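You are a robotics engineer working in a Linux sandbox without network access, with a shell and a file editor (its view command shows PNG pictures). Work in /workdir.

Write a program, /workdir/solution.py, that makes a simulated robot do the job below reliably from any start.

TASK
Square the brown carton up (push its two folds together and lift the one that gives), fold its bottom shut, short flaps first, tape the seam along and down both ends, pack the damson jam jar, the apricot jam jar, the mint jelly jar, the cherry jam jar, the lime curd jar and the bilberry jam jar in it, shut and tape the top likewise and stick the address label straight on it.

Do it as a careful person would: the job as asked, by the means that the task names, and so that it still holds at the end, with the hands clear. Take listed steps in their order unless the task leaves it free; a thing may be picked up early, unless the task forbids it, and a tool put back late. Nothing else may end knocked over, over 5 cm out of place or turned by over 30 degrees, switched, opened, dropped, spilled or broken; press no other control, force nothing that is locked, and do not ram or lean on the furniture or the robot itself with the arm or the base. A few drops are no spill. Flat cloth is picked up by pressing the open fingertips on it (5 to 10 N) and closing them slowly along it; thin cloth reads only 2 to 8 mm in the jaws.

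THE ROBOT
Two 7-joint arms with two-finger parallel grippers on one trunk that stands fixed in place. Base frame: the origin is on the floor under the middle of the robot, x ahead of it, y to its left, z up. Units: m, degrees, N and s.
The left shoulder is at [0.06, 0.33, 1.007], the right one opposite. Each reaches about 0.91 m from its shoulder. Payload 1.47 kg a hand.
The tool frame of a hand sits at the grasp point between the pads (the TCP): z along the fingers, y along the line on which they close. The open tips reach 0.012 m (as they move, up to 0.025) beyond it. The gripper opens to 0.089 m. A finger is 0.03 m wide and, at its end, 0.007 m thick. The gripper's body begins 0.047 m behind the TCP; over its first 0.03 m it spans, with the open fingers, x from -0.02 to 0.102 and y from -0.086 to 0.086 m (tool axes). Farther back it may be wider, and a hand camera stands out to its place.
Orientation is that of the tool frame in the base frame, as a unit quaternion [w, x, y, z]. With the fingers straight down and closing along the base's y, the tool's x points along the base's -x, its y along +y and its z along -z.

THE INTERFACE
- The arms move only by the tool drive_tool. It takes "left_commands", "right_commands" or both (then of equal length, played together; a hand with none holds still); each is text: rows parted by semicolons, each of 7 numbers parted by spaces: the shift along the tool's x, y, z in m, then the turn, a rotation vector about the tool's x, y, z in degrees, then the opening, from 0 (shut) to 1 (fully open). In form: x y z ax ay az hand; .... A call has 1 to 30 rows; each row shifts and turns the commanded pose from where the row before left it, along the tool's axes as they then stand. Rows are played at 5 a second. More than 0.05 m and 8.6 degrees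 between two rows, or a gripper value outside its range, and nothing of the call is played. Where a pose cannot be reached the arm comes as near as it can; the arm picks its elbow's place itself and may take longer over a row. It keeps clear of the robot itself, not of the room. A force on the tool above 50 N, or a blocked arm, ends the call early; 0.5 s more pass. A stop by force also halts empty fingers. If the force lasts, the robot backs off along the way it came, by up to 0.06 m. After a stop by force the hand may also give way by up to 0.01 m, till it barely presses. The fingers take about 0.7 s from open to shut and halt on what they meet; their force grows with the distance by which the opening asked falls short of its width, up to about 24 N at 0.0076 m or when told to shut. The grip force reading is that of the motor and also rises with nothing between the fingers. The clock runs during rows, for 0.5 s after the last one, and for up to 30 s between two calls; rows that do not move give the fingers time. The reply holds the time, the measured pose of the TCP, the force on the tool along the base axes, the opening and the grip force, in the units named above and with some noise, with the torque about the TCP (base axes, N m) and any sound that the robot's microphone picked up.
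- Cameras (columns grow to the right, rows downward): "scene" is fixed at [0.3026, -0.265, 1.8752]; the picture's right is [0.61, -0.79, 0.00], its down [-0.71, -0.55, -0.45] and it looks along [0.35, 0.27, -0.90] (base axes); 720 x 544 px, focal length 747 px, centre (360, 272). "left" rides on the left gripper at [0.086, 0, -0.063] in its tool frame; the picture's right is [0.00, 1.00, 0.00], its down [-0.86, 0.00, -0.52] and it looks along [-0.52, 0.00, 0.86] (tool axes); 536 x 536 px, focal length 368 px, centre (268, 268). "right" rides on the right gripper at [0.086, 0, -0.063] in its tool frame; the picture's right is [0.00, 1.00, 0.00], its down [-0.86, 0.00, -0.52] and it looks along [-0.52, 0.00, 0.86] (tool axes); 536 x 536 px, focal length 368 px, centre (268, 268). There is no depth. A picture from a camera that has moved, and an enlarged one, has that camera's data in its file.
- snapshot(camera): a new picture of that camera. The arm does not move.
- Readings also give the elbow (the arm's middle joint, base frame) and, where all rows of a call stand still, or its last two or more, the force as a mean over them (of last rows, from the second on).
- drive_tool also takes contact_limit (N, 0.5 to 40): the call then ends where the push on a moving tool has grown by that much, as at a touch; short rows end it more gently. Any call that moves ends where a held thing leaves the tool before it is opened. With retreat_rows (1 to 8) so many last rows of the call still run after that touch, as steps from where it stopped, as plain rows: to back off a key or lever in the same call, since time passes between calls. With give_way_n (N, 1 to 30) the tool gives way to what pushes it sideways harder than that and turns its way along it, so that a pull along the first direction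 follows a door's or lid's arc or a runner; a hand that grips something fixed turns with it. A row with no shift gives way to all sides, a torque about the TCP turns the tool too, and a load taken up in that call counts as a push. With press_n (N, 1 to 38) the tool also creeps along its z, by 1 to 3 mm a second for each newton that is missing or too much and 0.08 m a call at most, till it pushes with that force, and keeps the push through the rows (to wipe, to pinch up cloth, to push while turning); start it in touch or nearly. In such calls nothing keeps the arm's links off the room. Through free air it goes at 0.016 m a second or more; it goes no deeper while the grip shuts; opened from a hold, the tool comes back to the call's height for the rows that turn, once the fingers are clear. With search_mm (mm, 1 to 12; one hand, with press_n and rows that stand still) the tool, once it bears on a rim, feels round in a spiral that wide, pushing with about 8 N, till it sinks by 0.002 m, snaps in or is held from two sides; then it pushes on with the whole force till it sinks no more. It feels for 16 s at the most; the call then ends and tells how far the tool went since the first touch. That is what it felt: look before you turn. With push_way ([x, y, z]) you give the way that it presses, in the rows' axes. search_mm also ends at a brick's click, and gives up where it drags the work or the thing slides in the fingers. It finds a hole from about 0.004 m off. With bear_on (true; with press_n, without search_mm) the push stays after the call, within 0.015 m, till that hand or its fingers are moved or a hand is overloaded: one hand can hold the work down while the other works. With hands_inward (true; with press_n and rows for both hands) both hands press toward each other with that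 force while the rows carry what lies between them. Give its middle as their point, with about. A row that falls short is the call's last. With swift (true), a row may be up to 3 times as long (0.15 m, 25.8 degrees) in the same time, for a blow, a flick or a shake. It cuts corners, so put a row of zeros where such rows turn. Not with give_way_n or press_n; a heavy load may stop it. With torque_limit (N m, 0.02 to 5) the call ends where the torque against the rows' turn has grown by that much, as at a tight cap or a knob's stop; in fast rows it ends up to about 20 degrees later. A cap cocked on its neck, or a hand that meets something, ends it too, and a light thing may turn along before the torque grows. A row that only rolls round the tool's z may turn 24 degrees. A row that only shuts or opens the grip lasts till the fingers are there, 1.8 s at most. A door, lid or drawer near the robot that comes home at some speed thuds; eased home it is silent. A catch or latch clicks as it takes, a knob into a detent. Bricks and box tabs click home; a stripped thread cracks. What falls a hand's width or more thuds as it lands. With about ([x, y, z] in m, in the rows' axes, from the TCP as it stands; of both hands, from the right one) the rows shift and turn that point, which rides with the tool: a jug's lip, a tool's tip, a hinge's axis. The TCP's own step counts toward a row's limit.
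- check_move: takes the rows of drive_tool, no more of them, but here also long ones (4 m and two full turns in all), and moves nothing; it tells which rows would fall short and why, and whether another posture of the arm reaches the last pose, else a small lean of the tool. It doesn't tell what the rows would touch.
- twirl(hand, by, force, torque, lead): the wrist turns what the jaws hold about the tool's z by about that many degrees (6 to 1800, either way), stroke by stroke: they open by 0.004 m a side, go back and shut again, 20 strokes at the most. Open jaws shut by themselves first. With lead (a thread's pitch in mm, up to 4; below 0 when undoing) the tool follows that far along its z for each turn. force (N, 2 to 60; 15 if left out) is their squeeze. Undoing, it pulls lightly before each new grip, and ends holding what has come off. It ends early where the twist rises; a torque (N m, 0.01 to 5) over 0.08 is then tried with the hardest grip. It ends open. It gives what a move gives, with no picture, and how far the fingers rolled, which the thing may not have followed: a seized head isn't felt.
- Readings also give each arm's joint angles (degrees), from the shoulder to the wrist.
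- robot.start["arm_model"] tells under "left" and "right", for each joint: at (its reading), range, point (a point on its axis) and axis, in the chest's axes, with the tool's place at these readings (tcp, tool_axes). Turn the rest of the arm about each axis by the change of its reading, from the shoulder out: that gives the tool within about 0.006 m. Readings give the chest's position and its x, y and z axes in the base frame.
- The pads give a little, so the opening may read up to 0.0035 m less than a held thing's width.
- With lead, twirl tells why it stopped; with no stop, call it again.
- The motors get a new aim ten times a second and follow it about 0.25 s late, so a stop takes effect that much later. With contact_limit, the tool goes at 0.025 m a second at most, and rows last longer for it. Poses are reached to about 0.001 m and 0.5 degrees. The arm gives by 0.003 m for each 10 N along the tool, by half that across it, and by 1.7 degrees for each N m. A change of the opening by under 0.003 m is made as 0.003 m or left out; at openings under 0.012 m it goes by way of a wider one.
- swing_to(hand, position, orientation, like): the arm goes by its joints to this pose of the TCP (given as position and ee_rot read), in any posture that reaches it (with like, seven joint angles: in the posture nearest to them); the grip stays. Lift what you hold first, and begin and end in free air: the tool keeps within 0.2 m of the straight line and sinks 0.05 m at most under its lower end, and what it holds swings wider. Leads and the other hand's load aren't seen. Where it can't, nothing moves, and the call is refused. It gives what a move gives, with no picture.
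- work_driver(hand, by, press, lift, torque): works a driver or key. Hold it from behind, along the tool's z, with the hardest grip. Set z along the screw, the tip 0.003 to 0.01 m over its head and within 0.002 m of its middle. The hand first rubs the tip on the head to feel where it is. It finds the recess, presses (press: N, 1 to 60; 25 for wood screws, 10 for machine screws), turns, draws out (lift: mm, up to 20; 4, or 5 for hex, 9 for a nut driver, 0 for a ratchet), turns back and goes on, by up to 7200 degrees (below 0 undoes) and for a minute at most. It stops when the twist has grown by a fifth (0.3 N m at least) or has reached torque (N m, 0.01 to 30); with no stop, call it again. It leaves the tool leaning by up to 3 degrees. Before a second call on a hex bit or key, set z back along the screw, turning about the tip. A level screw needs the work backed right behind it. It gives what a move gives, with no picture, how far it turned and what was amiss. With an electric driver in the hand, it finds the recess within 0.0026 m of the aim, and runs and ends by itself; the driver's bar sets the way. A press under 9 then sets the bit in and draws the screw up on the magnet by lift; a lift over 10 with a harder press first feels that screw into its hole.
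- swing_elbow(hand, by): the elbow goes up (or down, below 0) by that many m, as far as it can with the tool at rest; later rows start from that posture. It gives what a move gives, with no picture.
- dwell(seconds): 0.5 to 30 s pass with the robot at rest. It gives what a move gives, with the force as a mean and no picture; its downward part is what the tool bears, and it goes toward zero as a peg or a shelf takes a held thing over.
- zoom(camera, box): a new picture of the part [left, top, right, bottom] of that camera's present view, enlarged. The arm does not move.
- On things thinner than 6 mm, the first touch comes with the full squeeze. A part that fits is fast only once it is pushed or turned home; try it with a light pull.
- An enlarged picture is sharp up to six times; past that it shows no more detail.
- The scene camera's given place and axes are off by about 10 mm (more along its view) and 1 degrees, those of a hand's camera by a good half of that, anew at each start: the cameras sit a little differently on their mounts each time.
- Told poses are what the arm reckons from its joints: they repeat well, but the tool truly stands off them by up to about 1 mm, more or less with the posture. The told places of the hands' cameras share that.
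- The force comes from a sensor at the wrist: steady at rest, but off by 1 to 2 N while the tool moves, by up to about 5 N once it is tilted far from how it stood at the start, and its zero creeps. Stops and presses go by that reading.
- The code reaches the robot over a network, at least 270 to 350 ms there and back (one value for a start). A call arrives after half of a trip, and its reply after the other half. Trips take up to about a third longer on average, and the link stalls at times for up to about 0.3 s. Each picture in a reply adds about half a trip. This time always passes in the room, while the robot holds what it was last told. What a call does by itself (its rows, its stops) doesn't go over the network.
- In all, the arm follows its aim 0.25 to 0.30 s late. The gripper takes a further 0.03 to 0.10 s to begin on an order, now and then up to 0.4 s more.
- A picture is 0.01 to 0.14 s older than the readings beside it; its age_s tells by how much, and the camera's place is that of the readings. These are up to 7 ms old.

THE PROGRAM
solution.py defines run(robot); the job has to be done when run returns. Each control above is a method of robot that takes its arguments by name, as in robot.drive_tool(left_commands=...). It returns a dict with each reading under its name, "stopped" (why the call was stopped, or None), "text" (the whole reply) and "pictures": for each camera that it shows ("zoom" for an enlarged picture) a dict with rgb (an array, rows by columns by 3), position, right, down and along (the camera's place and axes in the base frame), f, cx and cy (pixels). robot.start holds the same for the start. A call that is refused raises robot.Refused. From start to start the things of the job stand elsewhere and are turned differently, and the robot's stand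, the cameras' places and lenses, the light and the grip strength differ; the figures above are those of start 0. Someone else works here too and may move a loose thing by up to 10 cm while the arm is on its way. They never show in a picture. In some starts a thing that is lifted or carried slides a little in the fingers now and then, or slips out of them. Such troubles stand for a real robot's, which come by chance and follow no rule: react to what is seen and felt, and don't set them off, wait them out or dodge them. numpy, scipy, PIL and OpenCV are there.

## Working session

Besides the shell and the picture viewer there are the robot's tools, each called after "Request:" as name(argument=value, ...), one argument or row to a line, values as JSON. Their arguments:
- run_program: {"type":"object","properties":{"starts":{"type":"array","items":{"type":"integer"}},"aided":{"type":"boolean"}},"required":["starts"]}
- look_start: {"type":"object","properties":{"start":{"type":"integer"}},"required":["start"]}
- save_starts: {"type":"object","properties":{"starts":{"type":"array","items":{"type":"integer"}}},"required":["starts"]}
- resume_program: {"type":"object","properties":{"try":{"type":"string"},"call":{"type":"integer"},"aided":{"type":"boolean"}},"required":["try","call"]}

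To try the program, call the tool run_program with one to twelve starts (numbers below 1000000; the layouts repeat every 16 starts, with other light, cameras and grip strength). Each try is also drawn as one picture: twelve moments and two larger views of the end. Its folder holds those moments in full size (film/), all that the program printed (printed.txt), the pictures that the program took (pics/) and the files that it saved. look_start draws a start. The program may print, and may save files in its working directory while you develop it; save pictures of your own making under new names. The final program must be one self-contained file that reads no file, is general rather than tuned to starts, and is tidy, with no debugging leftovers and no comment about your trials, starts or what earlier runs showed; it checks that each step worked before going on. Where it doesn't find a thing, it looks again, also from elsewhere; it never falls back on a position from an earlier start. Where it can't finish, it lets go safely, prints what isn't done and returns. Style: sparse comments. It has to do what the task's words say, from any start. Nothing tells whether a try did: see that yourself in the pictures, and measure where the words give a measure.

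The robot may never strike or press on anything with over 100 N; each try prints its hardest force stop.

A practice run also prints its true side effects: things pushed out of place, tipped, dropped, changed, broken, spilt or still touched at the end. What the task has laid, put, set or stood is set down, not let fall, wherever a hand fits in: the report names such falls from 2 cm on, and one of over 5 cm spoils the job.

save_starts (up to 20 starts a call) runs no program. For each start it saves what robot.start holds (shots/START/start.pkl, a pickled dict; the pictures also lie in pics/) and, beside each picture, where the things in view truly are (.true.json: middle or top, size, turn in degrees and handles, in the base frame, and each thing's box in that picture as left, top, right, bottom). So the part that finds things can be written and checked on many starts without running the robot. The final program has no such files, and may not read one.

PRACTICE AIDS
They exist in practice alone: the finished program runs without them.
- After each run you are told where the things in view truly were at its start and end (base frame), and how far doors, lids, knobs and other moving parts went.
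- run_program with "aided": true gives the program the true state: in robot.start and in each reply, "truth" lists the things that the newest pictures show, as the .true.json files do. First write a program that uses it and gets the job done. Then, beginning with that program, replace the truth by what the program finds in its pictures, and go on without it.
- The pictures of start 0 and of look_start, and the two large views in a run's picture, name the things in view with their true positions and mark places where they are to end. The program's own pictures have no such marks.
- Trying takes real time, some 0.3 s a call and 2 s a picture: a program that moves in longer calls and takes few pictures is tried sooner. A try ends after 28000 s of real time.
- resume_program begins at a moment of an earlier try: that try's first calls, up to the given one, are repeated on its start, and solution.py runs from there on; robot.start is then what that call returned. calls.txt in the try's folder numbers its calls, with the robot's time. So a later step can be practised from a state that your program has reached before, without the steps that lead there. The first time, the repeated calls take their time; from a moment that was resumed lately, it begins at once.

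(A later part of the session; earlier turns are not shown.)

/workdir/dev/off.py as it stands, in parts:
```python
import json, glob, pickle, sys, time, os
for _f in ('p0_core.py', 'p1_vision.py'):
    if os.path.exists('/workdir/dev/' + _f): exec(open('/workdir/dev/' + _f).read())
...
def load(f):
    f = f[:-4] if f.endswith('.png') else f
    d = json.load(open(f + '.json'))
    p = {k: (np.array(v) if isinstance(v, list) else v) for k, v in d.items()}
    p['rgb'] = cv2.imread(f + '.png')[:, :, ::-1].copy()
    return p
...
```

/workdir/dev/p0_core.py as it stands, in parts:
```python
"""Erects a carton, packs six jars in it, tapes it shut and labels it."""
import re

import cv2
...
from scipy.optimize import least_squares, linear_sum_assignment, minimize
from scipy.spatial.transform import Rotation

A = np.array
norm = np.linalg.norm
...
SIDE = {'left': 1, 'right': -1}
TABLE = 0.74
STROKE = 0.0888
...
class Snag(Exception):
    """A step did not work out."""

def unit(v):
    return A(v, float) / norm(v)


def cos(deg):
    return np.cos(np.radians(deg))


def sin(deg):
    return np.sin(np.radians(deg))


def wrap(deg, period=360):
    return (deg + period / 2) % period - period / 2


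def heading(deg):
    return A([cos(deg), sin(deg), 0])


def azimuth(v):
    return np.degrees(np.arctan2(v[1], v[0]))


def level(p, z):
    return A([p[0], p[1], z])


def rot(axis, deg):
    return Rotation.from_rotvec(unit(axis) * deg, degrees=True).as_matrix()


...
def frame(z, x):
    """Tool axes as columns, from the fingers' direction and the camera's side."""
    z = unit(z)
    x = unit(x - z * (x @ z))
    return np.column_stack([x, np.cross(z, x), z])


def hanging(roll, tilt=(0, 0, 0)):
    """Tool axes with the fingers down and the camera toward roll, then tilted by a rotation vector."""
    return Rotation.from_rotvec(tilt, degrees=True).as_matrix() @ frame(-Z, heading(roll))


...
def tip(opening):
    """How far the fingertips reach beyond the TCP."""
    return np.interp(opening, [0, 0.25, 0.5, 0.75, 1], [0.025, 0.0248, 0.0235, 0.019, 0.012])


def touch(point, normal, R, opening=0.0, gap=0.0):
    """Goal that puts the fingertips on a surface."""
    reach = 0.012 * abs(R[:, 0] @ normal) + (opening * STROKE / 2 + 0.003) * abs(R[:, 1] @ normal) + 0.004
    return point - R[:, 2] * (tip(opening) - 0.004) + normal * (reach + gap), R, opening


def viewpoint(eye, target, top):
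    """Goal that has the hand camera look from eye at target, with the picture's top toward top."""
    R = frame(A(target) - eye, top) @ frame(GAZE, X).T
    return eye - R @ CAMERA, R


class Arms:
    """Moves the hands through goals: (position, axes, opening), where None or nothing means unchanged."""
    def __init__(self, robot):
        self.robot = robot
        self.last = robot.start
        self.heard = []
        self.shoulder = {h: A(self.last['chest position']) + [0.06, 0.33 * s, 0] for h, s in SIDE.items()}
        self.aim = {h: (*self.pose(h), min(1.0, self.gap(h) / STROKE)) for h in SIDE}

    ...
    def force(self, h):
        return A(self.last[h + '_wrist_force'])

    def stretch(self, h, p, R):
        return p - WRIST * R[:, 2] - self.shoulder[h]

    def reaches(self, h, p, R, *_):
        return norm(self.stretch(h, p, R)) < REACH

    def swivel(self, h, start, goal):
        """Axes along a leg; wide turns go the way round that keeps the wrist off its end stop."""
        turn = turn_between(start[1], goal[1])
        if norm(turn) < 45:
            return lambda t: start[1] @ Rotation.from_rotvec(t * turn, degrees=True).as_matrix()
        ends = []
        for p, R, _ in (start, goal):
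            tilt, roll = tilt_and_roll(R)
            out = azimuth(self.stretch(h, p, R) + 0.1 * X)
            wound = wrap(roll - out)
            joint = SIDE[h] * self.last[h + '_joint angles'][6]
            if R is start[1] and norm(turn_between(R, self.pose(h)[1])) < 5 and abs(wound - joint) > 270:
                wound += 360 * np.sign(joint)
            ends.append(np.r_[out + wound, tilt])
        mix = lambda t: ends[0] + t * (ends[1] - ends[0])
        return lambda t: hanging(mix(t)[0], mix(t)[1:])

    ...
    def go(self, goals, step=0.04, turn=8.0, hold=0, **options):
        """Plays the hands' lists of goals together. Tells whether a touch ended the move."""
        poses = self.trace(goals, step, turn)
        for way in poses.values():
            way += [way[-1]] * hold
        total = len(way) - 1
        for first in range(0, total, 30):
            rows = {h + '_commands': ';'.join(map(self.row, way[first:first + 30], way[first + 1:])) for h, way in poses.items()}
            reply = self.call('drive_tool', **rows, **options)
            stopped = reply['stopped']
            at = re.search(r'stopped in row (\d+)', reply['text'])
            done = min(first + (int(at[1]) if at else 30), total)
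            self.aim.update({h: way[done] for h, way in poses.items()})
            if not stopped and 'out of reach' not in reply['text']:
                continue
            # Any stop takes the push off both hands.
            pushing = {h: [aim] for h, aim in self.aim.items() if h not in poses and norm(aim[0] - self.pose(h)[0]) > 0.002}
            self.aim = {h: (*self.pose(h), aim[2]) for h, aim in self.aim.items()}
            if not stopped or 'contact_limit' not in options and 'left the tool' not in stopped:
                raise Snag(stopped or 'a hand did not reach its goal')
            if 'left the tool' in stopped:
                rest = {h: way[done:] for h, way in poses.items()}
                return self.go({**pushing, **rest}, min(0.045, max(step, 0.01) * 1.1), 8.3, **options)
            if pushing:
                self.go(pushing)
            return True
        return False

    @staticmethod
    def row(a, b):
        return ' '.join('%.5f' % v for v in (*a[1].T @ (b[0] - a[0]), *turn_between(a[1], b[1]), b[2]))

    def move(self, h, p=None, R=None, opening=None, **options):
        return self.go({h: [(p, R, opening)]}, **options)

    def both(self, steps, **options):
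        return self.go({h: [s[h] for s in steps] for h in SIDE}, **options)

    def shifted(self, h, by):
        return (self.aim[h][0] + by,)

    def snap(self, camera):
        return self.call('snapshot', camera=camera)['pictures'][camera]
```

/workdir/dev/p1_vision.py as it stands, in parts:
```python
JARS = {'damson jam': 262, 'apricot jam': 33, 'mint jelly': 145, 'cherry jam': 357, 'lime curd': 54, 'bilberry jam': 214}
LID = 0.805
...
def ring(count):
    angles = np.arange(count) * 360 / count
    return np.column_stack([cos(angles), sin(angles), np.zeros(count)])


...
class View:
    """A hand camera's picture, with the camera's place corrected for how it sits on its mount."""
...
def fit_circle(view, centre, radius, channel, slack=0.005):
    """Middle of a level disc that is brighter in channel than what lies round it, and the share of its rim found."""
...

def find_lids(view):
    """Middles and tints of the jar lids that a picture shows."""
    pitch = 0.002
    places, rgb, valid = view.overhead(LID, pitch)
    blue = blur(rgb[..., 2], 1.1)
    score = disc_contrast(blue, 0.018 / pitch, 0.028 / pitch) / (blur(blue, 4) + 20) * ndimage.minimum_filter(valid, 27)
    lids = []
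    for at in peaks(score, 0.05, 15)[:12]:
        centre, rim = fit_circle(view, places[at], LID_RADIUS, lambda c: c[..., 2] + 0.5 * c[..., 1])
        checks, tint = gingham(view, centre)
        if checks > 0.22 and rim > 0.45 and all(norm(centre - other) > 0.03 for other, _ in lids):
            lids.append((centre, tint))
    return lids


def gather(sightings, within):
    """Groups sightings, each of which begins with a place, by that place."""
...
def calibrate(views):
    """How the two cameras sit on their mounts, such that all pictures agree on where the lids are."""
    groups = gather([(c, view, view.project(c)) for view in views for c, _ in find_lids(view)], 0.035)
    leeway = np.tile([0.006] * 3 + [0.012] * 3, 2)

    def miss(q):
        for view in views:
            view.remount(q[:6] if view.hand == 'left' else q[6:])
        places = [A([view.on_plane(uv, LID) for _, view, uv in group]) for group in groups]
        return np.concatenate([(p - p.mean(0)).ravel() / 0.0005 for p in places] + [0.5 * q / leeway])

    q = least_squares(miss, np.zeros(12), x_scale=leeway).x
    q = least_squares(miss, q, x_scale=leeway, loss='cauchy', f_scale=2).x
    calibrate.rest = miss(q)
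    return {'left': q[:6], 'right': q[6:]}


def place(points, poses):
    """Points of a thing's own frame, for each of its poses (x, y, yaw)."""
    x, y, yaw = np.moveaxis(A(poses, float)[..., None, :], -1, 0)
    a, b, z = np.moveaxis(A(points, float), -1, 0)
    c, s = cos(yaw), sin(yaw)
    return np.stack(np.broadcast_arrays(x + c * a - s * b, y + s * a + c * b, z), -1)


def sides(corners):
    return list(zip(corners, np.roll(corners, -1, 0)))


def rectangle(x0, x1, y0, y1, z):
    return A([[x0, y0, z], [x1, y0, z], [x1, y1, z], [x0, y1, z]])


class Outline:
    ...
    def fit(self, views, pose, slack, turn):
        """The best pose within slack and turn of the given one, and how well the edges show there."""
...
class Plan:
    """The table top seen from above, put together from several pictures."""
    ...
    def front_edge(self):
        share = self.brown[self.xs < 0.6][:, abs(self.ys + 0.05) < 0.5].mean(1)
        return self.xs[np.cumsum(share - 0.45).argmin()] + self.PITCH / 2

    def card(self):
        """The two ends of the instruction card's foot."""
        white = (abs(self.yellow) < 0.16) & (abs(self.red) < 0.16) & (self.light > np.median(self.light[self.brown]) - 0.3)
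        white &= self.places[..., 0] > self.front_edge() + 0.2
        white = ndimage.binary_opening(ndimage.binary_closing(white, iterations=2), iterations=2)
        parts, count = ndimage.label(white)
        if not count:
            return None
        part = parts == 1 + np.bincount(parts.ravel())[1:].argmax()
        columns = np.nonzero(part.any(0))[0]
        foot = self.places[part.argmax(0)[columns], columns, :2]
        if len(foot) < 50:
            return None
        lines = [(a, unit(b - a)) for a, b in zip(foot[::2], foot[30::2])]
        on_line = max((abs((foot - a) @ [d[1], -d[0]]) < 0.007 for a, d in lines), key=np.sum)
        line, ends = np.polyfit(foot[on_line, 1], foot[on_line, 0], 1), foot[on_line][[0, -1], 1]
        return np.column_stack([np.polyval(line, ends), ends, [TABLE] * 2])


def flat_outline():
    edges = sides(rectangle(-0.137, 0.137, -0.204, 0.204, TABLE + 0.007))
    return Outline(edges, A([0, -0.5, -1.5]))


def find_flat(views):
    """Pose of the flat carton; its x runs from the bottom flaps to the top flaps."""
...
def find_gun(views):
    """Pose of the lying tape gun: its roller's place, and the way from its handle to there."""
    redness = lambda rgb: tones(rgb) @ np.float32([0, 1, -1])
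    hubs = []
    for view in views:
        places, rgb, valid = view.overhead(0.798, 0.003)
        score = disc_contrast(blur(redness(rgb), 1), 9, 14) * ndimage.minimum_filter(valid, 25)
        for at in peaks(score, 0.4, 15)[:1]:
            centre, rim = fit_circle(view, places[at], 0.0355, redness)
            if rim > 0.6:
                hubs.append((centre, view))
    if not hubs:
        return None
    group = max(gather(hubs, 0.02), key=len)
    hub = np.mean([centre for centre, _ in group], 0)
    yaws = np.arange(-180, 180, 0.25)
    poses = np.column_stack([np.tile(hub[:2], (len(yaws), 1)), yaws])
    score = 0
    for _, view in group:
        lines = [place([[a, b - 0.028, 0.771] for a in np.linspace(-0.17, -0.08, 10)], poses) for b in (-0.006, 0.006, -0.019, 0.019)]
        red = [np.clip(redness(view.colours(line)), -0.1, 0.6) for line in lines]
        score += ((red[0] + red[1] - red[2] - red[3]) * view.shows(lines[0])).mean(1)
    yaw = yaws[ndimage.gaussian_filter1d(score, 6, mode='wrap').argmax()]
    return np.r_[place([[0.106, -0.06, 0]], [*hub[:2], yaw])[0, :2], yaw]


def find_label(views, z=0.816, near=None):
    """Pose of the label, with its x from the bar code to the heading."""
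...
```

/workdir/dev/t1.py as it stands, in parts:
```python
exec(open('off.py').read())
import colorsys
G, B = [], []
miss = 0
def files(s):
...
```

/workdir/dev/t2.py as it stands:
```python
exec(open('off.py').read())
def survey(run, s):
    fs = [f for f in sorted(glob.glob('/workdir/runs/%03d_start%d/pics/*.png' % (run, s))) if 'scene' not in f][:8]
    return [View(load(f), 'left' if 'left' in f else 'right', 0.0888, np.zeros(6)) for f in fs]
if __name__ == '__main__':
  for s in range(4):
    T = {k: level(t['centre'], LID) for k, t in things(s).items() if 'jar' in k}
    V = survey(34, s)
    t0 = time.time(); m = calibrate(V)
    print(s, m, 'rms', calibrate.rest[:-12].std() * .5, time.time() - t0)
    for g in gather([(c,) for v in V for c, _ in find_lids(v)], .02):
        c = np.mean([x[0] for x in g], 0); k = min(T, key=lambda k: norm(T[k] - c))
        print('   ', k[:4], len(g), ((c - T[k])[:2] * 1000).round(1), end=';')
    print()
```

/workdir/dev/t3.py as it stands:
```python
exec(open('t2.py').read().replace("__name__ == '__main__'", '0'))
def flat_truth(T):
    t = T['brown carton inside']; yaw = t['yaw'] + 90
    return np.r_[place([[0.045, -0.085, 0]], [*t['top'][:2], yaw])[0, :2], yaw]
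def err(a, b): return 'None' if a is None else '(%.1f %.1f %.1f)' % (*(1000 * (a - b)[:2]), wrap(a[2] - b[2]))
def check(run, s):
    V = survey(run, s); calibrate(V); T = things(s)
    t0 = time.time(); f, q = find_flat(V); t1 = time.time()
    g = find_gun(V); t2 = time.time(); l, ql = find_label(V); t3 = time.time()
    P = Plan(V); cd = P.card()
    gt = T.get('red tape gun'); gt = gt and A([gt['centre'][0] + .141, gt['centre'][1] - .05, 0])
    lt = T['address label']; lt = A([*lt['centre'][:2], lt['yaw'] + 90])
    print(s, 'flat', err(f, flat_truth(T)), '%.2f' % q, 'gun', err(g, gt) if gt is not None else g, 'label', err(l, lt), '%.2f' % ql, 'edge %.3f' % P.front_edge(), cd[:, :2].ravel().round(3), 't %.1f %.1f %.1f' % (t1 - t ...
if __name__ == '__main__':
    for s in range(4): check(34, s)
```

```bash
cd /workdir/dev; python3 layouts.py; cat ../runs/010_start7/printed.txt ../runs/011_start7/printed.txt | cut -c1-230; cat ../runs/015_start7/printed.txt | cut -c1-230
```

```text
{'apricot jam jar', 'label feeder', 'bilberry jam jar', 'address label', 'cherry jam jar', 'red tape gun', 'lime curd jar', 'damson jam jar', 'mint jelly jar'}
[5 t=14] pinch | L 0.606 0.220 0.765 e(1.0 13.7 -0.6) F(-1.1 16.2 2.0) o=44.4 | R 0.605 -0.220 0.766 e(0.3 -13.7 0.6) F(0.1 -15.6 0.2) o=43.9
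[7 t=16] phi 8 | L 0.606 0.220 0.765 e(1.2 14.5 -0.6) F(-1.4 16.7 2.1) o=44.4 | R 0.605 -0.218 0.783 e(0.0 -13.8 0.7) F(0.3 -16.5 0.1) o=43.9
      Bb=0 Bt=0 Bw=178 Fb=0 Ft=0 Lb=0 Lt=0 Lw=2
[8 t=19] phi 16 | L 0.607 0.217 0.765 e(2.0 15.1 -0.5) F(-0.9 16.8 1.8) o=44.4 | R 0.606 -0.215 0.805 e(0.6 -13.6 1.7) F(0.6 -15.7 1.7) o=43.9
      Bb=0 Bt=0 Bw=165 Fb=0 Ft=0 Lb=0 Lt=0 Lw=15
[9 t=21] phi 30 | L 0.606 0.209 0.765 e(1.4 12.7 -0.7) F(-0.5 14.4 1.1) o=43.9 | R 0.606 -0.208 0.843 e(0.7 -10.0 2.3) F(0.2 -11.3 3.8) o=43.9
      Bb=0 Bt=0 Bw=152 Fb=0 Ft=0 Lb=0 Lt=0 Lw=28
[10 t=23] phi 60 | L 0.607 0.177 0.767 e(1.7 10.8 -1.5) F(-0.2 11.4 -1.1) o=43.9 | R 0.607 -0.185 0.908 e(1.7 -7.5 7.4) F(-0.7 -8.2 10.1) o=43.9
      Bb=0 Bt=0 Bw=121 Fb=0 Ft=0 Lb=0 Lt=0 Lw=59
[11 t=25] phi 90 | L 0.607 0.135 0.769 e(2.4 8.5 -0.6) F(-0.5 9.5 0.3) o=44.4 | R 0.606 -0.147 0.932 e(1.4 -4.3 7.3) F(0.3 -3.8 10.2) o=44.4
      Bb=0 Bt=0 Bw=88 Fb=0 Ft=0 Lb=0 Lt=0 Lw=92
[12 t=27] phi 104 | L 0.607 0.116 0.768 e(2.3 7.7 -0.9) F(-0.7 9.7 1.0) o=43.9 | R 0.607 -0.128 0.927 e(1.5 -2.6 6.7) F(-0.7 -2.1 9.3) o=44.4
      Bb=0 Bt=0 Bw=73 Fb=0 Ft=0 Lb=0 Lt=0 Lw=107
SAVED sq at call 12
[13 t=30] rel | L 0.605 0.129 0.774 e(0.1 0.2 0.5) F(-0.4 -0.7 0.6) o=43.9 | R 0.605 -0.176 0.950 e(0.0 -0.5 -0.4) F(-0.5 1.9 -0.6) o=43.9
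      Bb=0 Bt=0 Bw=142 Fb=0 Ft=0 Lb=0 Lt=0 Lw=38
      Bb=0 Bt=0 Bw=142 Fb=0 Ft=0 Lb=0 Lt=0 Lw=38
      Bb=0 Bt=0 Bw=142 Fb=0 Ft=0 Lb=0 Lt=0 Lw=38
SAVED rel at call 15
1798246898.298377 1798246938.3487465
[14 t=31] 112 | L 0.605 0.229 0.869 e(-0.5 0.2 0.2) F(-0.5 -0.6 0.7) o=43.9 | R 0.605 -0.103 0.913 e(0.2 -0.6 0.4) F(-0.2 1.2 0.6) o=43.9
      Bb=0 Bt=0 Bw=70 Lb=0 Lt=0 Lw=110 Rb=-0 Rt=-0
[16 t=34] 120 | R 0.605 -0.082 0.902 e(-0.1 -0.6 -0.2) F(-0.6 1.4 0.1) o=43.9
      Bb=0 Bt=0 Bw=63 Fb=0 Ft=0 Lw=117 Rb=-0 Rt=-0
[17 t=36] 130 | R 0.605 -0.058 0.886 e(0.2 -0.8 0.6) F(-0.5 1.4 0.1) o=43.9
      Bb=0 Bt=0 Bw=54 Fb=0 Ft=0 Lw=126 Rb=-0 Rt=-0
[18 t=38] 140 | R 0.606 -0.039 0.870 e(0.6 -2.6 5.2) F(-2.0 -1.6 9.0) o=44.4
      Bb=0 Bt=0 Bw=45 Fb=0 Ft=0 Lw=135 Rb=-0 Rt=-0
[19 t=41] 150 | R 0.606 -0.030 0.867 e(1.0 -10.9 26.9) F(-3.7 -13.6 44.1) o=46.4
      Bb=0 Bt=0 Bw=45 Fb=0 Ft=0 Lw=135 Rb=-0 Rt=-0
SAVED p150 at call 19
[20 t=42] 140 | R 0.605 -0.037 0.864 e(0.0 0.0 0.0) F(-0.3 1.6 -0.1) o=44.9 STOP stopped in row 4 (right hand): the held thing left the tool; the commanded pose is now the measured one
      Bb=0 Bt=0 Bw=47 Fb=0 Ft=0 Lw=133 Rb=-0 Rt=-0
[21 t=44] 130 | R 0.605 -0.057 0.889 e(0.3 -0.2 0.5) F(-0.4 1.8 -0.1) o=44.9
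      Bb=0 Bt=0 Bw=58 Fb=0 Ft=0 Lw=122 Rb=-0 Rt=-0
[22 t=46] 120 | R 0.605 -0.082 0.908 e(0.0 -0.4 0.2) F(-0.2 1.4 -0.2) o=44.9
      Bb=0 Bt=0 Bw=69 Fb=0 Ft=0 Lw=111 Rb=-0 Rt=-0
[23 t=48] 110 | R 0.605 -0.108 0.923 e(-0.4 -0.0 0.2) F(-0.3 1.7 -0.3) o=44.9
      Bb=0 Bt=0 Bw=80 Fb=0 Ft=0 Rb=-0 Rt=-0
[24 t=50] 100 | R 0.605 -0.137 0.933 e(0.1 0.1 -0.2) F(-0.5 1.9 -0.7) o=44.9
      Bb=0 Bt=0 Bw=91 Fb=0 Ft=0 Rb=-0 Rt=-0
[25 t=51] 90 | R 0.605 -0.166 0.938 e(-0.2 0.2 0.1) F(-0.3 1.9 -0.9) o=44.9
      Bb=0 Bt=0 Bw=92 Fb=0 Lw=88 Rb=-0 Rt=-0
[26 t=53] 80 | R 0.605 -0.195 0.939 e(-0.3 0.7 0.7) F(-0.3 1.9 -0.7) o=44.9
      Bb=0 Bt=0 Bw=92 Lw=88 Rb=-0 Rt=-0
      Bb=0 Bt=0 Bw=92 Lw=88 Rb=-0 Rt=-0
[2 t=59] a | L 0.605 0.309 1.019 e(0.0 -0.1 0.1) F(-0.5 -0.9 0.5) o=43.9 | R 0.612 -0.193 0.989 e(0.3 0.4 0.9) F(0.1 0.1 0.0) o=44.9
[3 t=63] b | L 0.611 0.181 0.988 e(-0.6 0.1 -0.1) F(-0.8 -0.3 0.8) o=52.8 | R 0.612 -0.192 0.988 e(-0.2 1.2 0.6) F(-0.1 -2.5 -0.4) o=53.6
[-64.8, 61.4, 83.2, 105.0, 0.9, 53.1, -85.1] [18.0, 25.6, -31.2, 99.1, 72.1, 90.2, -125.2]
      Bw=92 Lb=-0 Lt=-0 Lw=88 Rb=-0 Rt=-0 Rw=88 root [0.611, -0.002, 0.742] yaw -90.0 tilt 0
[6 t=68] squeeze | L 0.615 0.144 0.837 e(3.0 7.4 -0.6) F(-0.6 8.7 1.4) o=53.6 | R 0.613 -0.156 0.837 e(1.4 -8.0 -0.3) F(-0.3 -12.4 -0.2) o=50.8
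      Bb=0 Bw=93 Lb=-0 Lt=-0 Lw=87 Rb=-0 Rt=-0 Rw=87 root [0.615, -0.001, 0.742] yaw -90.0 tilt 0
[7 t=71] lift | L 0.615 0.142 0.953 e(2.7 7.3 -0.5) F(-0.9 8.3 0.5) o=53.6 | R 0.613 -0.154 0.953 e(1.3 -7.1 -0.4) F(0.0 -11.9 -1.7) o=52.8
      Bw=93 Lb=-0 Lt=-0 Lw=87 Rb=-0 Rt=-0 Rw=87 root [0.616, -0.001, 0.863] yaw -89.0 tilt 0
[8 t=75] turn | L 0.614 0.140 0.946 e(2.4 6.9 -1.6) F(-2.0 7.9 -0.1) o=53.6 | R 0.614 -0.151 0.948 e(2.0 -6.8 -0.4) F(0.3 -11.6 -1.6) o=52.4
      Bw=90 Lb=-0 Lt=-0 Lw=90 Rb=-0 Rt=-0 Rw=90 root [0.53, -0.006, 0.944] yaw -90.0 tilt 89
[-57.9, 69.5, 71.4, 105.1, 34.0, 52.6, -28.0] [8.7, 39.3, -20.8, 100.6, 93.2, 104.5, -48.3]
[10 t=78] down | L 0.602 0.146 0.876 e(2.4 7.7 -0.8) F(-1.8 9.1 1.8) o=53.6 | R 0.602 -0.145 0.878 e(2.2 -6.3 1.1) F(1.0 -11.9 0.2) o=52.4
      Bw=90 Lb=-0 Lt=-0 Lw=90 Rb=-0 Rt=-0 Rw=90 root [0.518, 0.001, 0.876] yaw -90.0 tilt 90
SAVED down at call 11
[12 t=81] free | L 0.600 0.184 0.878 e(0.1 0.0 1.0) F(-2.2 -0.2 1.1) o=52.8 | R 0.601 -0.184 0.878 e(0.5 -0.0 0.9) F(0.3 -3.4 -1.9) o=51.6
      Bw=90 Lb=-0 Lt=-0 Lw=90 Rb=-0 Rt=-0 Rw=90 root [0.516, 0.0, 0.876] yaw -90.0 tilt 90
      Bw=90 Lb=-0 Lt=-0 Lw=90 Rb=-0 Rt=-0 Rw=90 root [0.516, 0.0, 0.876] yaw -90.0 tilt 90
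SAVED free at call 13
```

View /workdir/tmp/a.png

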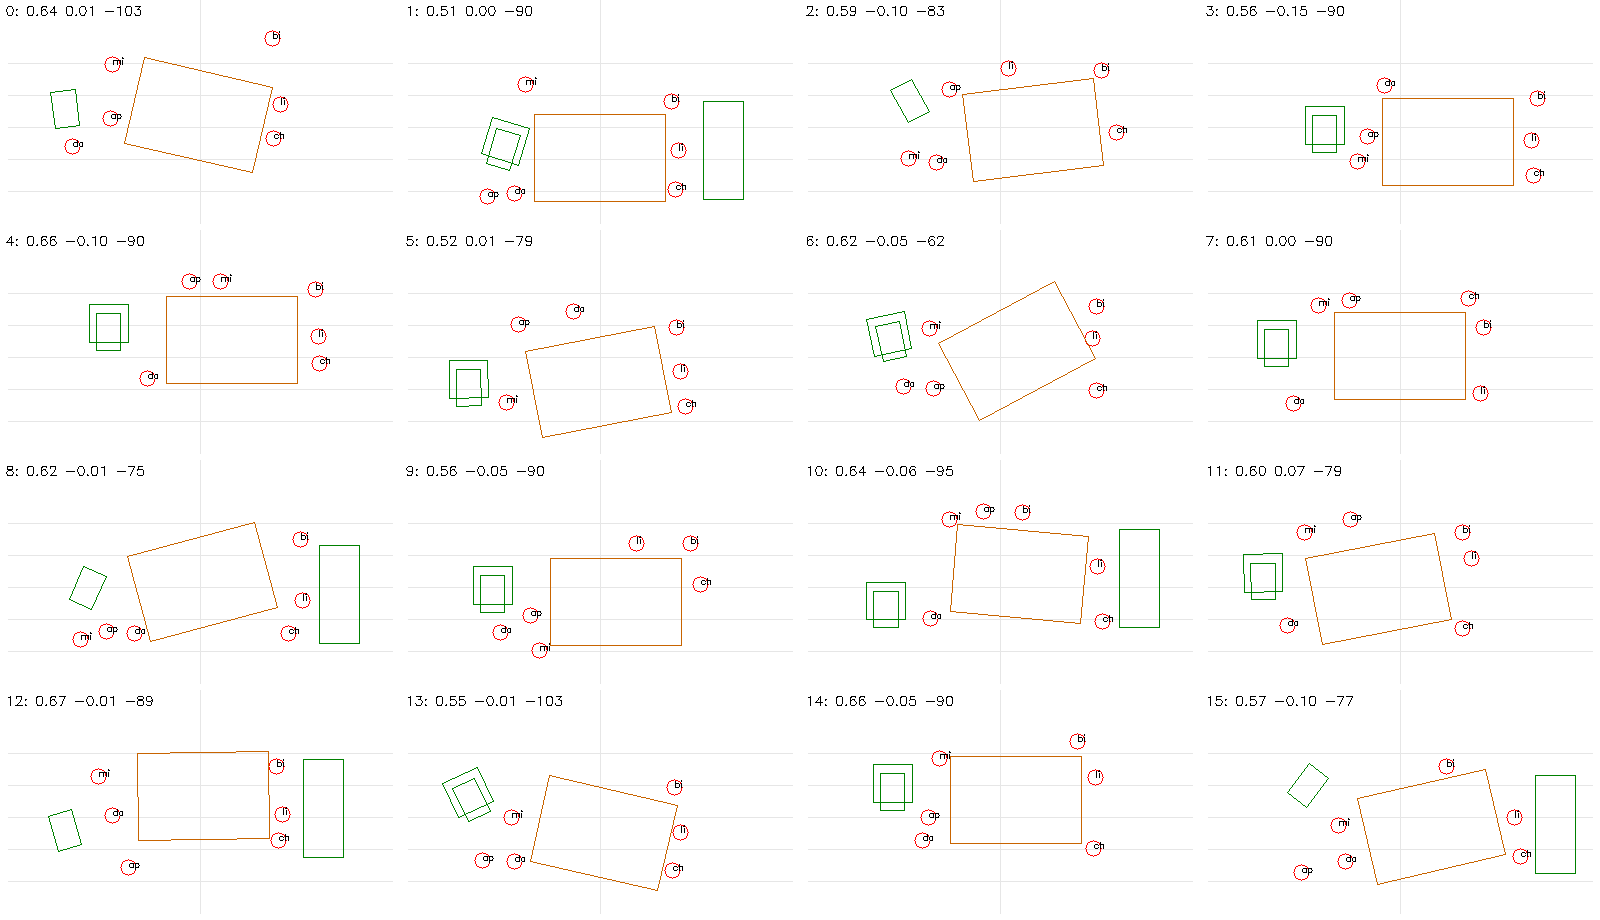

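View /workdir/start0/pics/000_scene.png

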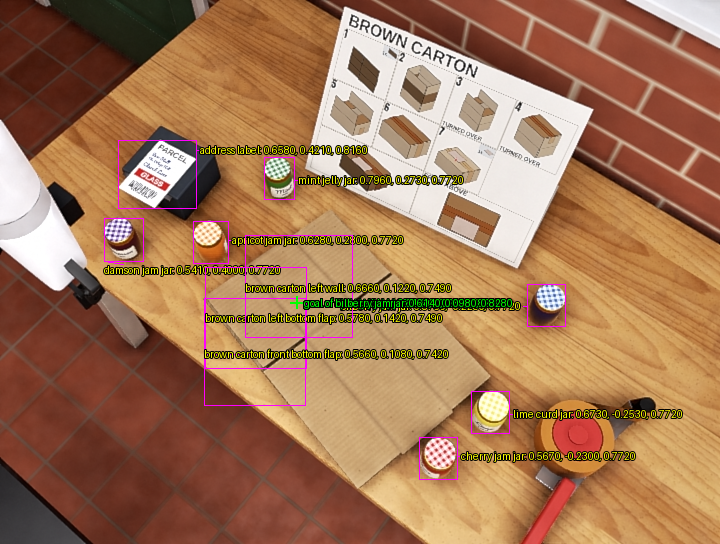

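```bash
cd /workdir; cat runs/034_start0/printed.txt | cut -c1-250; tail -3 runs/033_start7/calls.txt | cut -c1-200; ls runs/010_start12/pics | head -30; cat dev/sheet.py dev/last.sh
```

```text
[35.7, -26.3, -15.8, 123.0, -7.0, 82.4, -157.6] [-48.3, -15.4, 11.3, 113.1, 3.0, 82.1, 142.2]
3.5 [3.5, 24.5, -46.4, 77.4, 52.9, 109.7, -128.8] [5.6, 33.5, 51.8, 71.0, -59.0, 117.4, 139.2]
8.0 [2.0, -47.0, 10.0, 138.0, 0.2, 50.5, 11.3] [1.1, -47.0, 10.6, 137.9, 1.3, 50.5, 10.8]
12.4 [4.2, 34.9, 55.0, 70.7, -61.1, 119.0, 139.9] [6.5, 26.0, -51.5, 77.3, 55.1, 111.2, -129.6]
1798250697.8433769 1798250708.9864254 ['left_wrist_force', 'left_grip_force', 'right_wrist_force', 'right_grip_force']
170 332.2 s drive_tool
171 332.6 s snapshot
172 333.0 s snapshot
000_left.json
000_left.png
000_right.json
000_right.png
000_scene.json
000_scene.png
004_right.json
004_right.png
009_right.json
009_right.png
010_scene.json
010_scene.png
import sys, glob
from PIL import Image, ImageDraw
# usage: sheet.py out cols width files...
out, cols, w = sys.argv[1], int(sys.argv[2]), int(sys.argv[3])
fs = sys.argv[4:]
ims = [Image.open(f).convert('RGB') for f in fs]
ims = [i.resize((w, int(i.size[1] * w / i.size[0])), Image.LANCZOS) for i in ims]
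h = max(i.size[1] for i in ims)
rows = (len(ims) + cols - 1) // cols
W = Image.new('RGB', (cols * w, rows * h))
for k, i in enumerate(ims):
    d = ImageDraw.Draw(i); d.rectangle([0, 0, 130, 12], fill='black'); d.text((2, 0), fs[k].split('/')[-1][:-4], fill='white')
    W.paste(i, ((k % cols) * w, (k // cols) * h))
W.save(out)
#!/bin/bash
ls -d /workdir/runs/*/ | sort -t/ -k4 -n | tail -1
```

```bash
cd /workdir/dev; python3 - <<'E'
s=open('p0_core.py').read()
s=s.replace('''def unit(v):''','''class Slip(Snag):
    """A held thing has left the fingers."""


def unit(v):''',1)
s=s.replace('''        self.heard = []
''','''        self.heard = []
        self.holding = {}
''',1)
s=s.replace('''            self.aim.update({h: way[done] for h, way in poses.items()})
            if not stopped and 'out of reach' not in reply['text']:
                continue
            # Any stop takes the push off both hands.
            pushing = {h: [aim] for h, aim in self.aim.items() if h not in poses and norm(aim[0] - self.pose(h)[0]) > 0.002}
            self.aim = {h: (*self.pose(h), aim[2]) for h, aim in self.aim.items()}
''','''            self.aim.update({h: way[done] for h, way in poses.items()})
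            if not stopped and 'out of reach' not in reply['text']:
                self.check_holds()
                continue
            # Any stop takes the push off both hands.
            pushing = {h: [aim] for h, aim in self.aim.items() if h not in poses and norm(aim[0] - self.pose(h)[0]) > 0.002}
            self.aim = {h: (*self.pose(h), aim[2]) for h, aim in self.aim.items()}
            self.check_holds()
''',1)
s=s.replace('''    @staticmethod
    def row(a, b):''','''    def check_holds(self):
        for h, width in self.holding.items():
            if self.gap(h) < width - 0.008:
                del self.holding[h]
                raise Slip('a thing slipped out of the %s hand' % h)

    @staticmethod
    def row(a, b):''',1)
s+='''
    def grip(self, h, width):
        self.move(h, opening=max(0, width - 0.016) / STROKE, hold=4)
        if abs(self.gap(h) - width) > 0.005:
            raise Snag('the %s hand missed its grip' % h)
        self.holding[h] = width

    def release(self, h, gap):
        self.holding.pop(h, None)
        self.move(h, opening=gap / STROKE, hold=3)

    def rest(self):
        """Brings both hands to their resting places, with the elbows up."""
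        homes = {h: (A([0.42, 0.33 * s, 1.12]), hanging(0), 1.0) for h, s in SIDE.items()}
        self.go({h: [(level(self.aim[h][0], max(self.aim[h][0][2], 1.08)),), homes[h]] for h in SIDE})
        for h, (p, R, _) in homes.items():
            if abs(A(self.last[h + '_joint angles'])[[0, 2, 4]]).max() > 25:
                x, y, z, w = Rotation.from_matrix(R).as_quat()
                try:
                    self.call('swing_to', hand=h, position=p.tolist(), orientation=[w, x, y, z], like=[0, 0, 0, 110, 0, 70, 0])
                    self.aim[h] = (*self.pose(h), 1.0)
                except self.robot.Refused:
                    pass
'''
open('p0_core.py','w').write(s)

s=open('p1_vision.py').read()
s=s.replace("    calibrate.rest = miss(q)\n","")
s=s.replace('''    edges = sides(rectangle(-0.137, 0.137, -0.204, 0.204, TABLE + 0.007))
    return''','''    half = [(0.133, 0.035), (0.133, 0.202), (0.05, 0.202), (0.05, 0.206)]
    half = [(0.05, -0.206), (0.05, -0.202), (0.137, -0.202), (0.137, 0.035)] + half
    corners = A([(x, y, TABLE + 0.007) for x, y in half + [(-x, y) for x, y in half[::-1]]])
    edges = [(a, b) for a, b in sides(corners) if norm(b - a) > 0.01]
    return''')
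s=s.replace("fit_circle(view, places[at], 0.0355, redness)","fit_circle(view, places[at], 0.0365, redness)")
s=s.replace("[[a, b - 0.028, 0.771] for","[[a, b - 0.027, 0.778] for").replace("[[0.106, -0.06, 0]]","[[0.1055, -0.058, 0]]")
open('p1_vision.py','w').write(s)
E
python3 t3.py
cat > p2_job.py <<'E'


JAR_WIDTH = 0.05
JAR_GRIP = 0.8
SLOTS = [(-0.018, 0.05), (0.052, 0.05), (-0.052, 0), (0.017, 0), (-0.018, -0.05), (0.052, -0.05)]
# The carton is measured from the middle of its walls, with x along the seam.
LONG, WIDE, HIGH = 0.123, 0.089, 0.0525
ON_FLAPS, UPRIGHT, LYING = 0.876, 0.7925, 0.828
WORK_YAW = -12
GUN_GRIP = A([-0.186, 0.032, 0.772])
ROLLER = A([0.186, 0.032, 0.003])
ROLLER_RADIUS = 0.0125
FEEDER_TOP = 0.816


def seat(pose, z, turn=np.eye(3)):
    """A function that takes a goal from a thing's own frame into the base frame."""
    axes = rot(Z, pose[2]) @ turn
    return lambda p, R, opening=None: (level(pose, z) + axes @ p, axes @ R, opening)


def pair(at, goals):
    return {h: at(*goal) for h, goal in goals.items()}


def moved(goal, by):
    return (goal[0] + by, *goal[1:])


def backed(goal, distance):
    return moved(goal, -distance * goal[1][:, 2])


def block(low, high, pitch=0.015):
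    grids = [np.linspace(a, b, 2 + int((b - a) / pitch)) for a, b in zip(low, high)]
    return np.stack(np.meshgrid(*grids), -1).reshape(-1, 3)


def hand_distance(points, goals):
    """How near a hand comes to each of the points on its way through the goals."""
    nearest = np.full(len(points), np.inf)
    for p, R, opening in goals:
        w = opening * STROKE / 2
        boxes = A([[[-0.016, w, -0.012], [0.016, w + 0.008, tip(opening)]], [[-0.016, w, -0.03], [0.016, w + 0.022, -0.012]],
                   [[-0.02, 0, -0.06], [0.02, w + 0.04, -0.03]], [[-0.04, 0, -0.3], [0.04, 0.05, -0.047]],
                   [[-0.057, 0, -0.121], [0, 0.03, -0.081]], [[0, 0, -0.095], [0.107, 0.045, -0.06]]])
        seen = (points - p) @ R
        seen[:, 1] = abs(seen[:, 1])
        outside = np.maximum(np.maximum(boxes[:, None, 0] - seen, seen - boxes[:, None, 1]), 0)
        nearest = np.minimum(nearest, norm(outside, axis=-1).min(0))
    return nearest


def clearance(points, goals):
    return hand_distance(points, goals).min(initial=1.0)


def rectangle_distance(points, pose, half):
    seen = (points - level(pose, 0)) @ rot(Z, pose[2])
    return norm(np.maximum(abs(seen[..., :2]) - half, 0), axis=-1)


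def fold_grips(angle, squeeze):
    """The hands at the two folds of a carton that has opened by angle, measured from the left fold."""
    reach = tip(0.5)
    fold = A([0, -0.24 - 0.17 * cos(angle), 0.002 + 0.17 * sin(angle)])
    R = rot(X, np.degrees(np.arctan2(fold[2] - 0.004, -fold[1])) * -1) @ hanging(-90)
    right = fold - R @ [squeeze - 0.015, 0, reach - 0.006 - 0.01 * min(1, angle / 60)]
    lean = 0.9 * max(0, angle - 45)
    L = rot(X, -lean) @ hanging(-90)
    height = 0.0025 + 0.03 * sin(lean)
    inward = squeeze + ((height - 0.004) * cos(angle) / sin(angle) if lean else 0)
    return {'left': (A([0, -inward, height]) - L @ [0.015, 0, reach], L, 0.5), 'right': (right, R, 0.5)}


def squaring(flat, advance, x):
    """The hands' goals that open the flat carton and bring it straight, and where it lies on the way."""
    start = np.r_[place([[0, 0.205, 0]], flat)[0, :2], flat[2]]
    end = A([x, flat[1] + 0.205 - advance, 0])
    steps, covered = [], []
    for angle in np.r_[2:16:1.2, 16:30:2.4, 30:105:3.7]:
        fold = start + (end - start) * (cos(2) - cos(angle)) / (cos(2) - cos(104))
        steps.append(pair(seat(fold, TABLE), fold_grips(angle, np.interp(angle, [16, 30, 60, 90], [0.014, 0.01, 0.004, 0.001]))))
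        half = 0.12 + 0.085 * max(0, cos(angle))
        covered.append((np.r_[place([[0, -half, 0]], fold)[0, :2], fold[2]], (0.137, half)))
    return pair(seat(start, TABLE), fold_grips(2, -0.007)), steps, covered, end


def clasp(half, height, tilt, squeeze, camera):
    """Fingertips on the walls at y = +-half, the hands leaning toward z by tilt and their cameras toward camera * z."""
    corner = 0.012 * np.sign(tilt)
    goals = {}
    for h, s in SIDE.items():
        R = frame(-s * cos(tilt) * Y - sin(tilt) * Z, camera * Z)
        goals[h] = A([0, s * (half + 0.004 - squeeze), height + corner]) - R @ [corner * camera, 0, tip(0.55) - 0.004], R, 0.55
    return goals


def flap_pinches(angle, opening, leans, beyond=0.0):
    """The hands at the edges of the long flaps, which stand outward by angle."""
    goals = {}
    for (h, s), lean in zip(SIDE.items(), leans):
        edge = A([0, s * 0.087, 0.0505]) + rot(X, -s * angle) @ [0, 0, 0.0865 + beyond]
        goals[h] = edge, rot(X, -s * min(angle, 66)) @ rot(Y, -lean) @ hanging(0), opening
    return goals


def on_flap(outward, along, angle, radius):
    """Place and normal on the outside of a flap that is folded in by angle."""
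    hinge = outward * (0.121 if outward[0] else 0.087) + Z * (0.047 if outward[0] else 0.0505)
    normal = outward * cos(angle) + Z * sin(angle)
    return hinge + along + radius * (Z * cos(angle) - outward * sin(angle)) + 0.002 * normal, normal


def short_flap_pushes(angle, gap=0.0):
    """The open left hand pushes the far flap, and ends astride both; the right one pushes the near flap."""
    L = rot(X, -22) @ hanging(-90)
    p = touch(*on_flap(X, 0.022 * Y, angle, 0.0745), L, 0, gap)[0] + 0.013 * L[:, 2] - STROKE / 2 * X
    R = rot(Z, 15) @ rot(Y, -55) @ hanging(0)
    return {'left': (p, L, 1.0), 'right': touch(*on_flap(-X, 0.015 * Y, angle, 0.055), R, 0, gap)}


def long_flap_push(h, angle, gap=0.0):
    s = SIDE[h]
    return touch(*on_flap(s * Y, -0.02 * X, angle, 0.07), rot(X, -55 * s) @ hanging(0), 0, gap)


class Job:
    def __init__(self, robot):
        self.arms = Arms(robot)
        self.mounts = {h: np.zeros(6) for h in SIDE}
        self.jars, self.packed = {}, {}
        self.carton = self.height = None

    # Looking

    def view(self, h):
        return View(self.arms.snap(h), h, self.arms.gap(h), self.mounts[h])

    def look_round(self):
        """Pictures of the whole table, from three places for each hand."""
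        ways = {}
        for h, s in SIDE.items():
            ways[h] = [viewpoint(A([0.56, 0.42 * s, 1.22]), [0.6, 0.33 * s, TABLE], -s * Y),
                       viewpoint(A([0.46, 0.25 * s, 1.27]), [0.53, 0.25 * s, TABLE], X),
                       viewpoint(A([0.54, 0.16 * s, 1.2]), [0.6, 0.26 * s, TABLE], s * Y)][::s]
        views = []
        for k in range(3):
            self.arms.go({h: [(*ways[h][k], 1.0)] for h in SIDE}, hold=1)
            views += [self.view(h) for h in SIDE]
        return views

    def look_down(self, h, target, top, height=0.3):
        eye = target + height * Z
        while not self.arms.reaches(h, *viewpoint(eye, target, top)):
            eye = eye + 0.02 * unit(level(self.arms.shoulder[h] - eye, 0))
        self.arms.move(h, *viewpoint(eye, target, top), 1.0, hold=1)
        return self.view(h)

    def look_at_carton(self, hands=SIDE):
        middle = level(self.carton, self.height)
        goals = {h: viewpoint(middle + [-0.12, 0.24 * SIDE[h], 0.3], middle, Z) for h in hands}
        self.arms.go({h: [(level(self.arms.aim[h][0], max(self.arms.aim[h][0][2], goal[0][2])),), (*goal, 1.0)]
                      for h, goal in goals.items()}, hold=1)
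        return [self.view(h) for h in hands]

    def name_jars(self, views):
        """Gives each jar that is not packed yet the place of the lid that matches its colour best."""
        groups = gather([lid for view in views for lid in find_lids(view)], 0.02)
        groups = [g for g in groups if all(norm(g[0][0] - p) > 0.03 for p in self.packed.values())]
        names = [name for name in JARS if name not in self.packed]
        hues = [hue(np.median([tint for _, tint in g], 0)) for g in groups]
        costs = A([[abs(wrap(JARS[name] - seen)) + 10 / len(g) for g, seen in zip(groups, hues)] for name in names])
        if len(groups) < len(names):
            raise Snag('not all jars are to be seen')
        self.jars = {names[i]: np.median([c for c, _ in groups[k]], 0) for i, k in zip(*linear_sum_assignment(costs))}

    def survey(self):
        self.arms.rest()
        views = self.look_round()
        self.mounts = calibrate(views)
        self.name_jars(views)
        plan = Plan(views)
        self.flat, fit = find_flat(views)
        self.gun = find_gun(views)
        self.label, whiteness = find_label(views)
        self.card = plan.card()
        if fit < 0.3 or self.gun is None or whiteness < 0.9:
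            raise Snag('the carton, the tape gun or the label is not to be seen')
        edge = plan.front_edge()
        self.spots = plan.free_top(edge)
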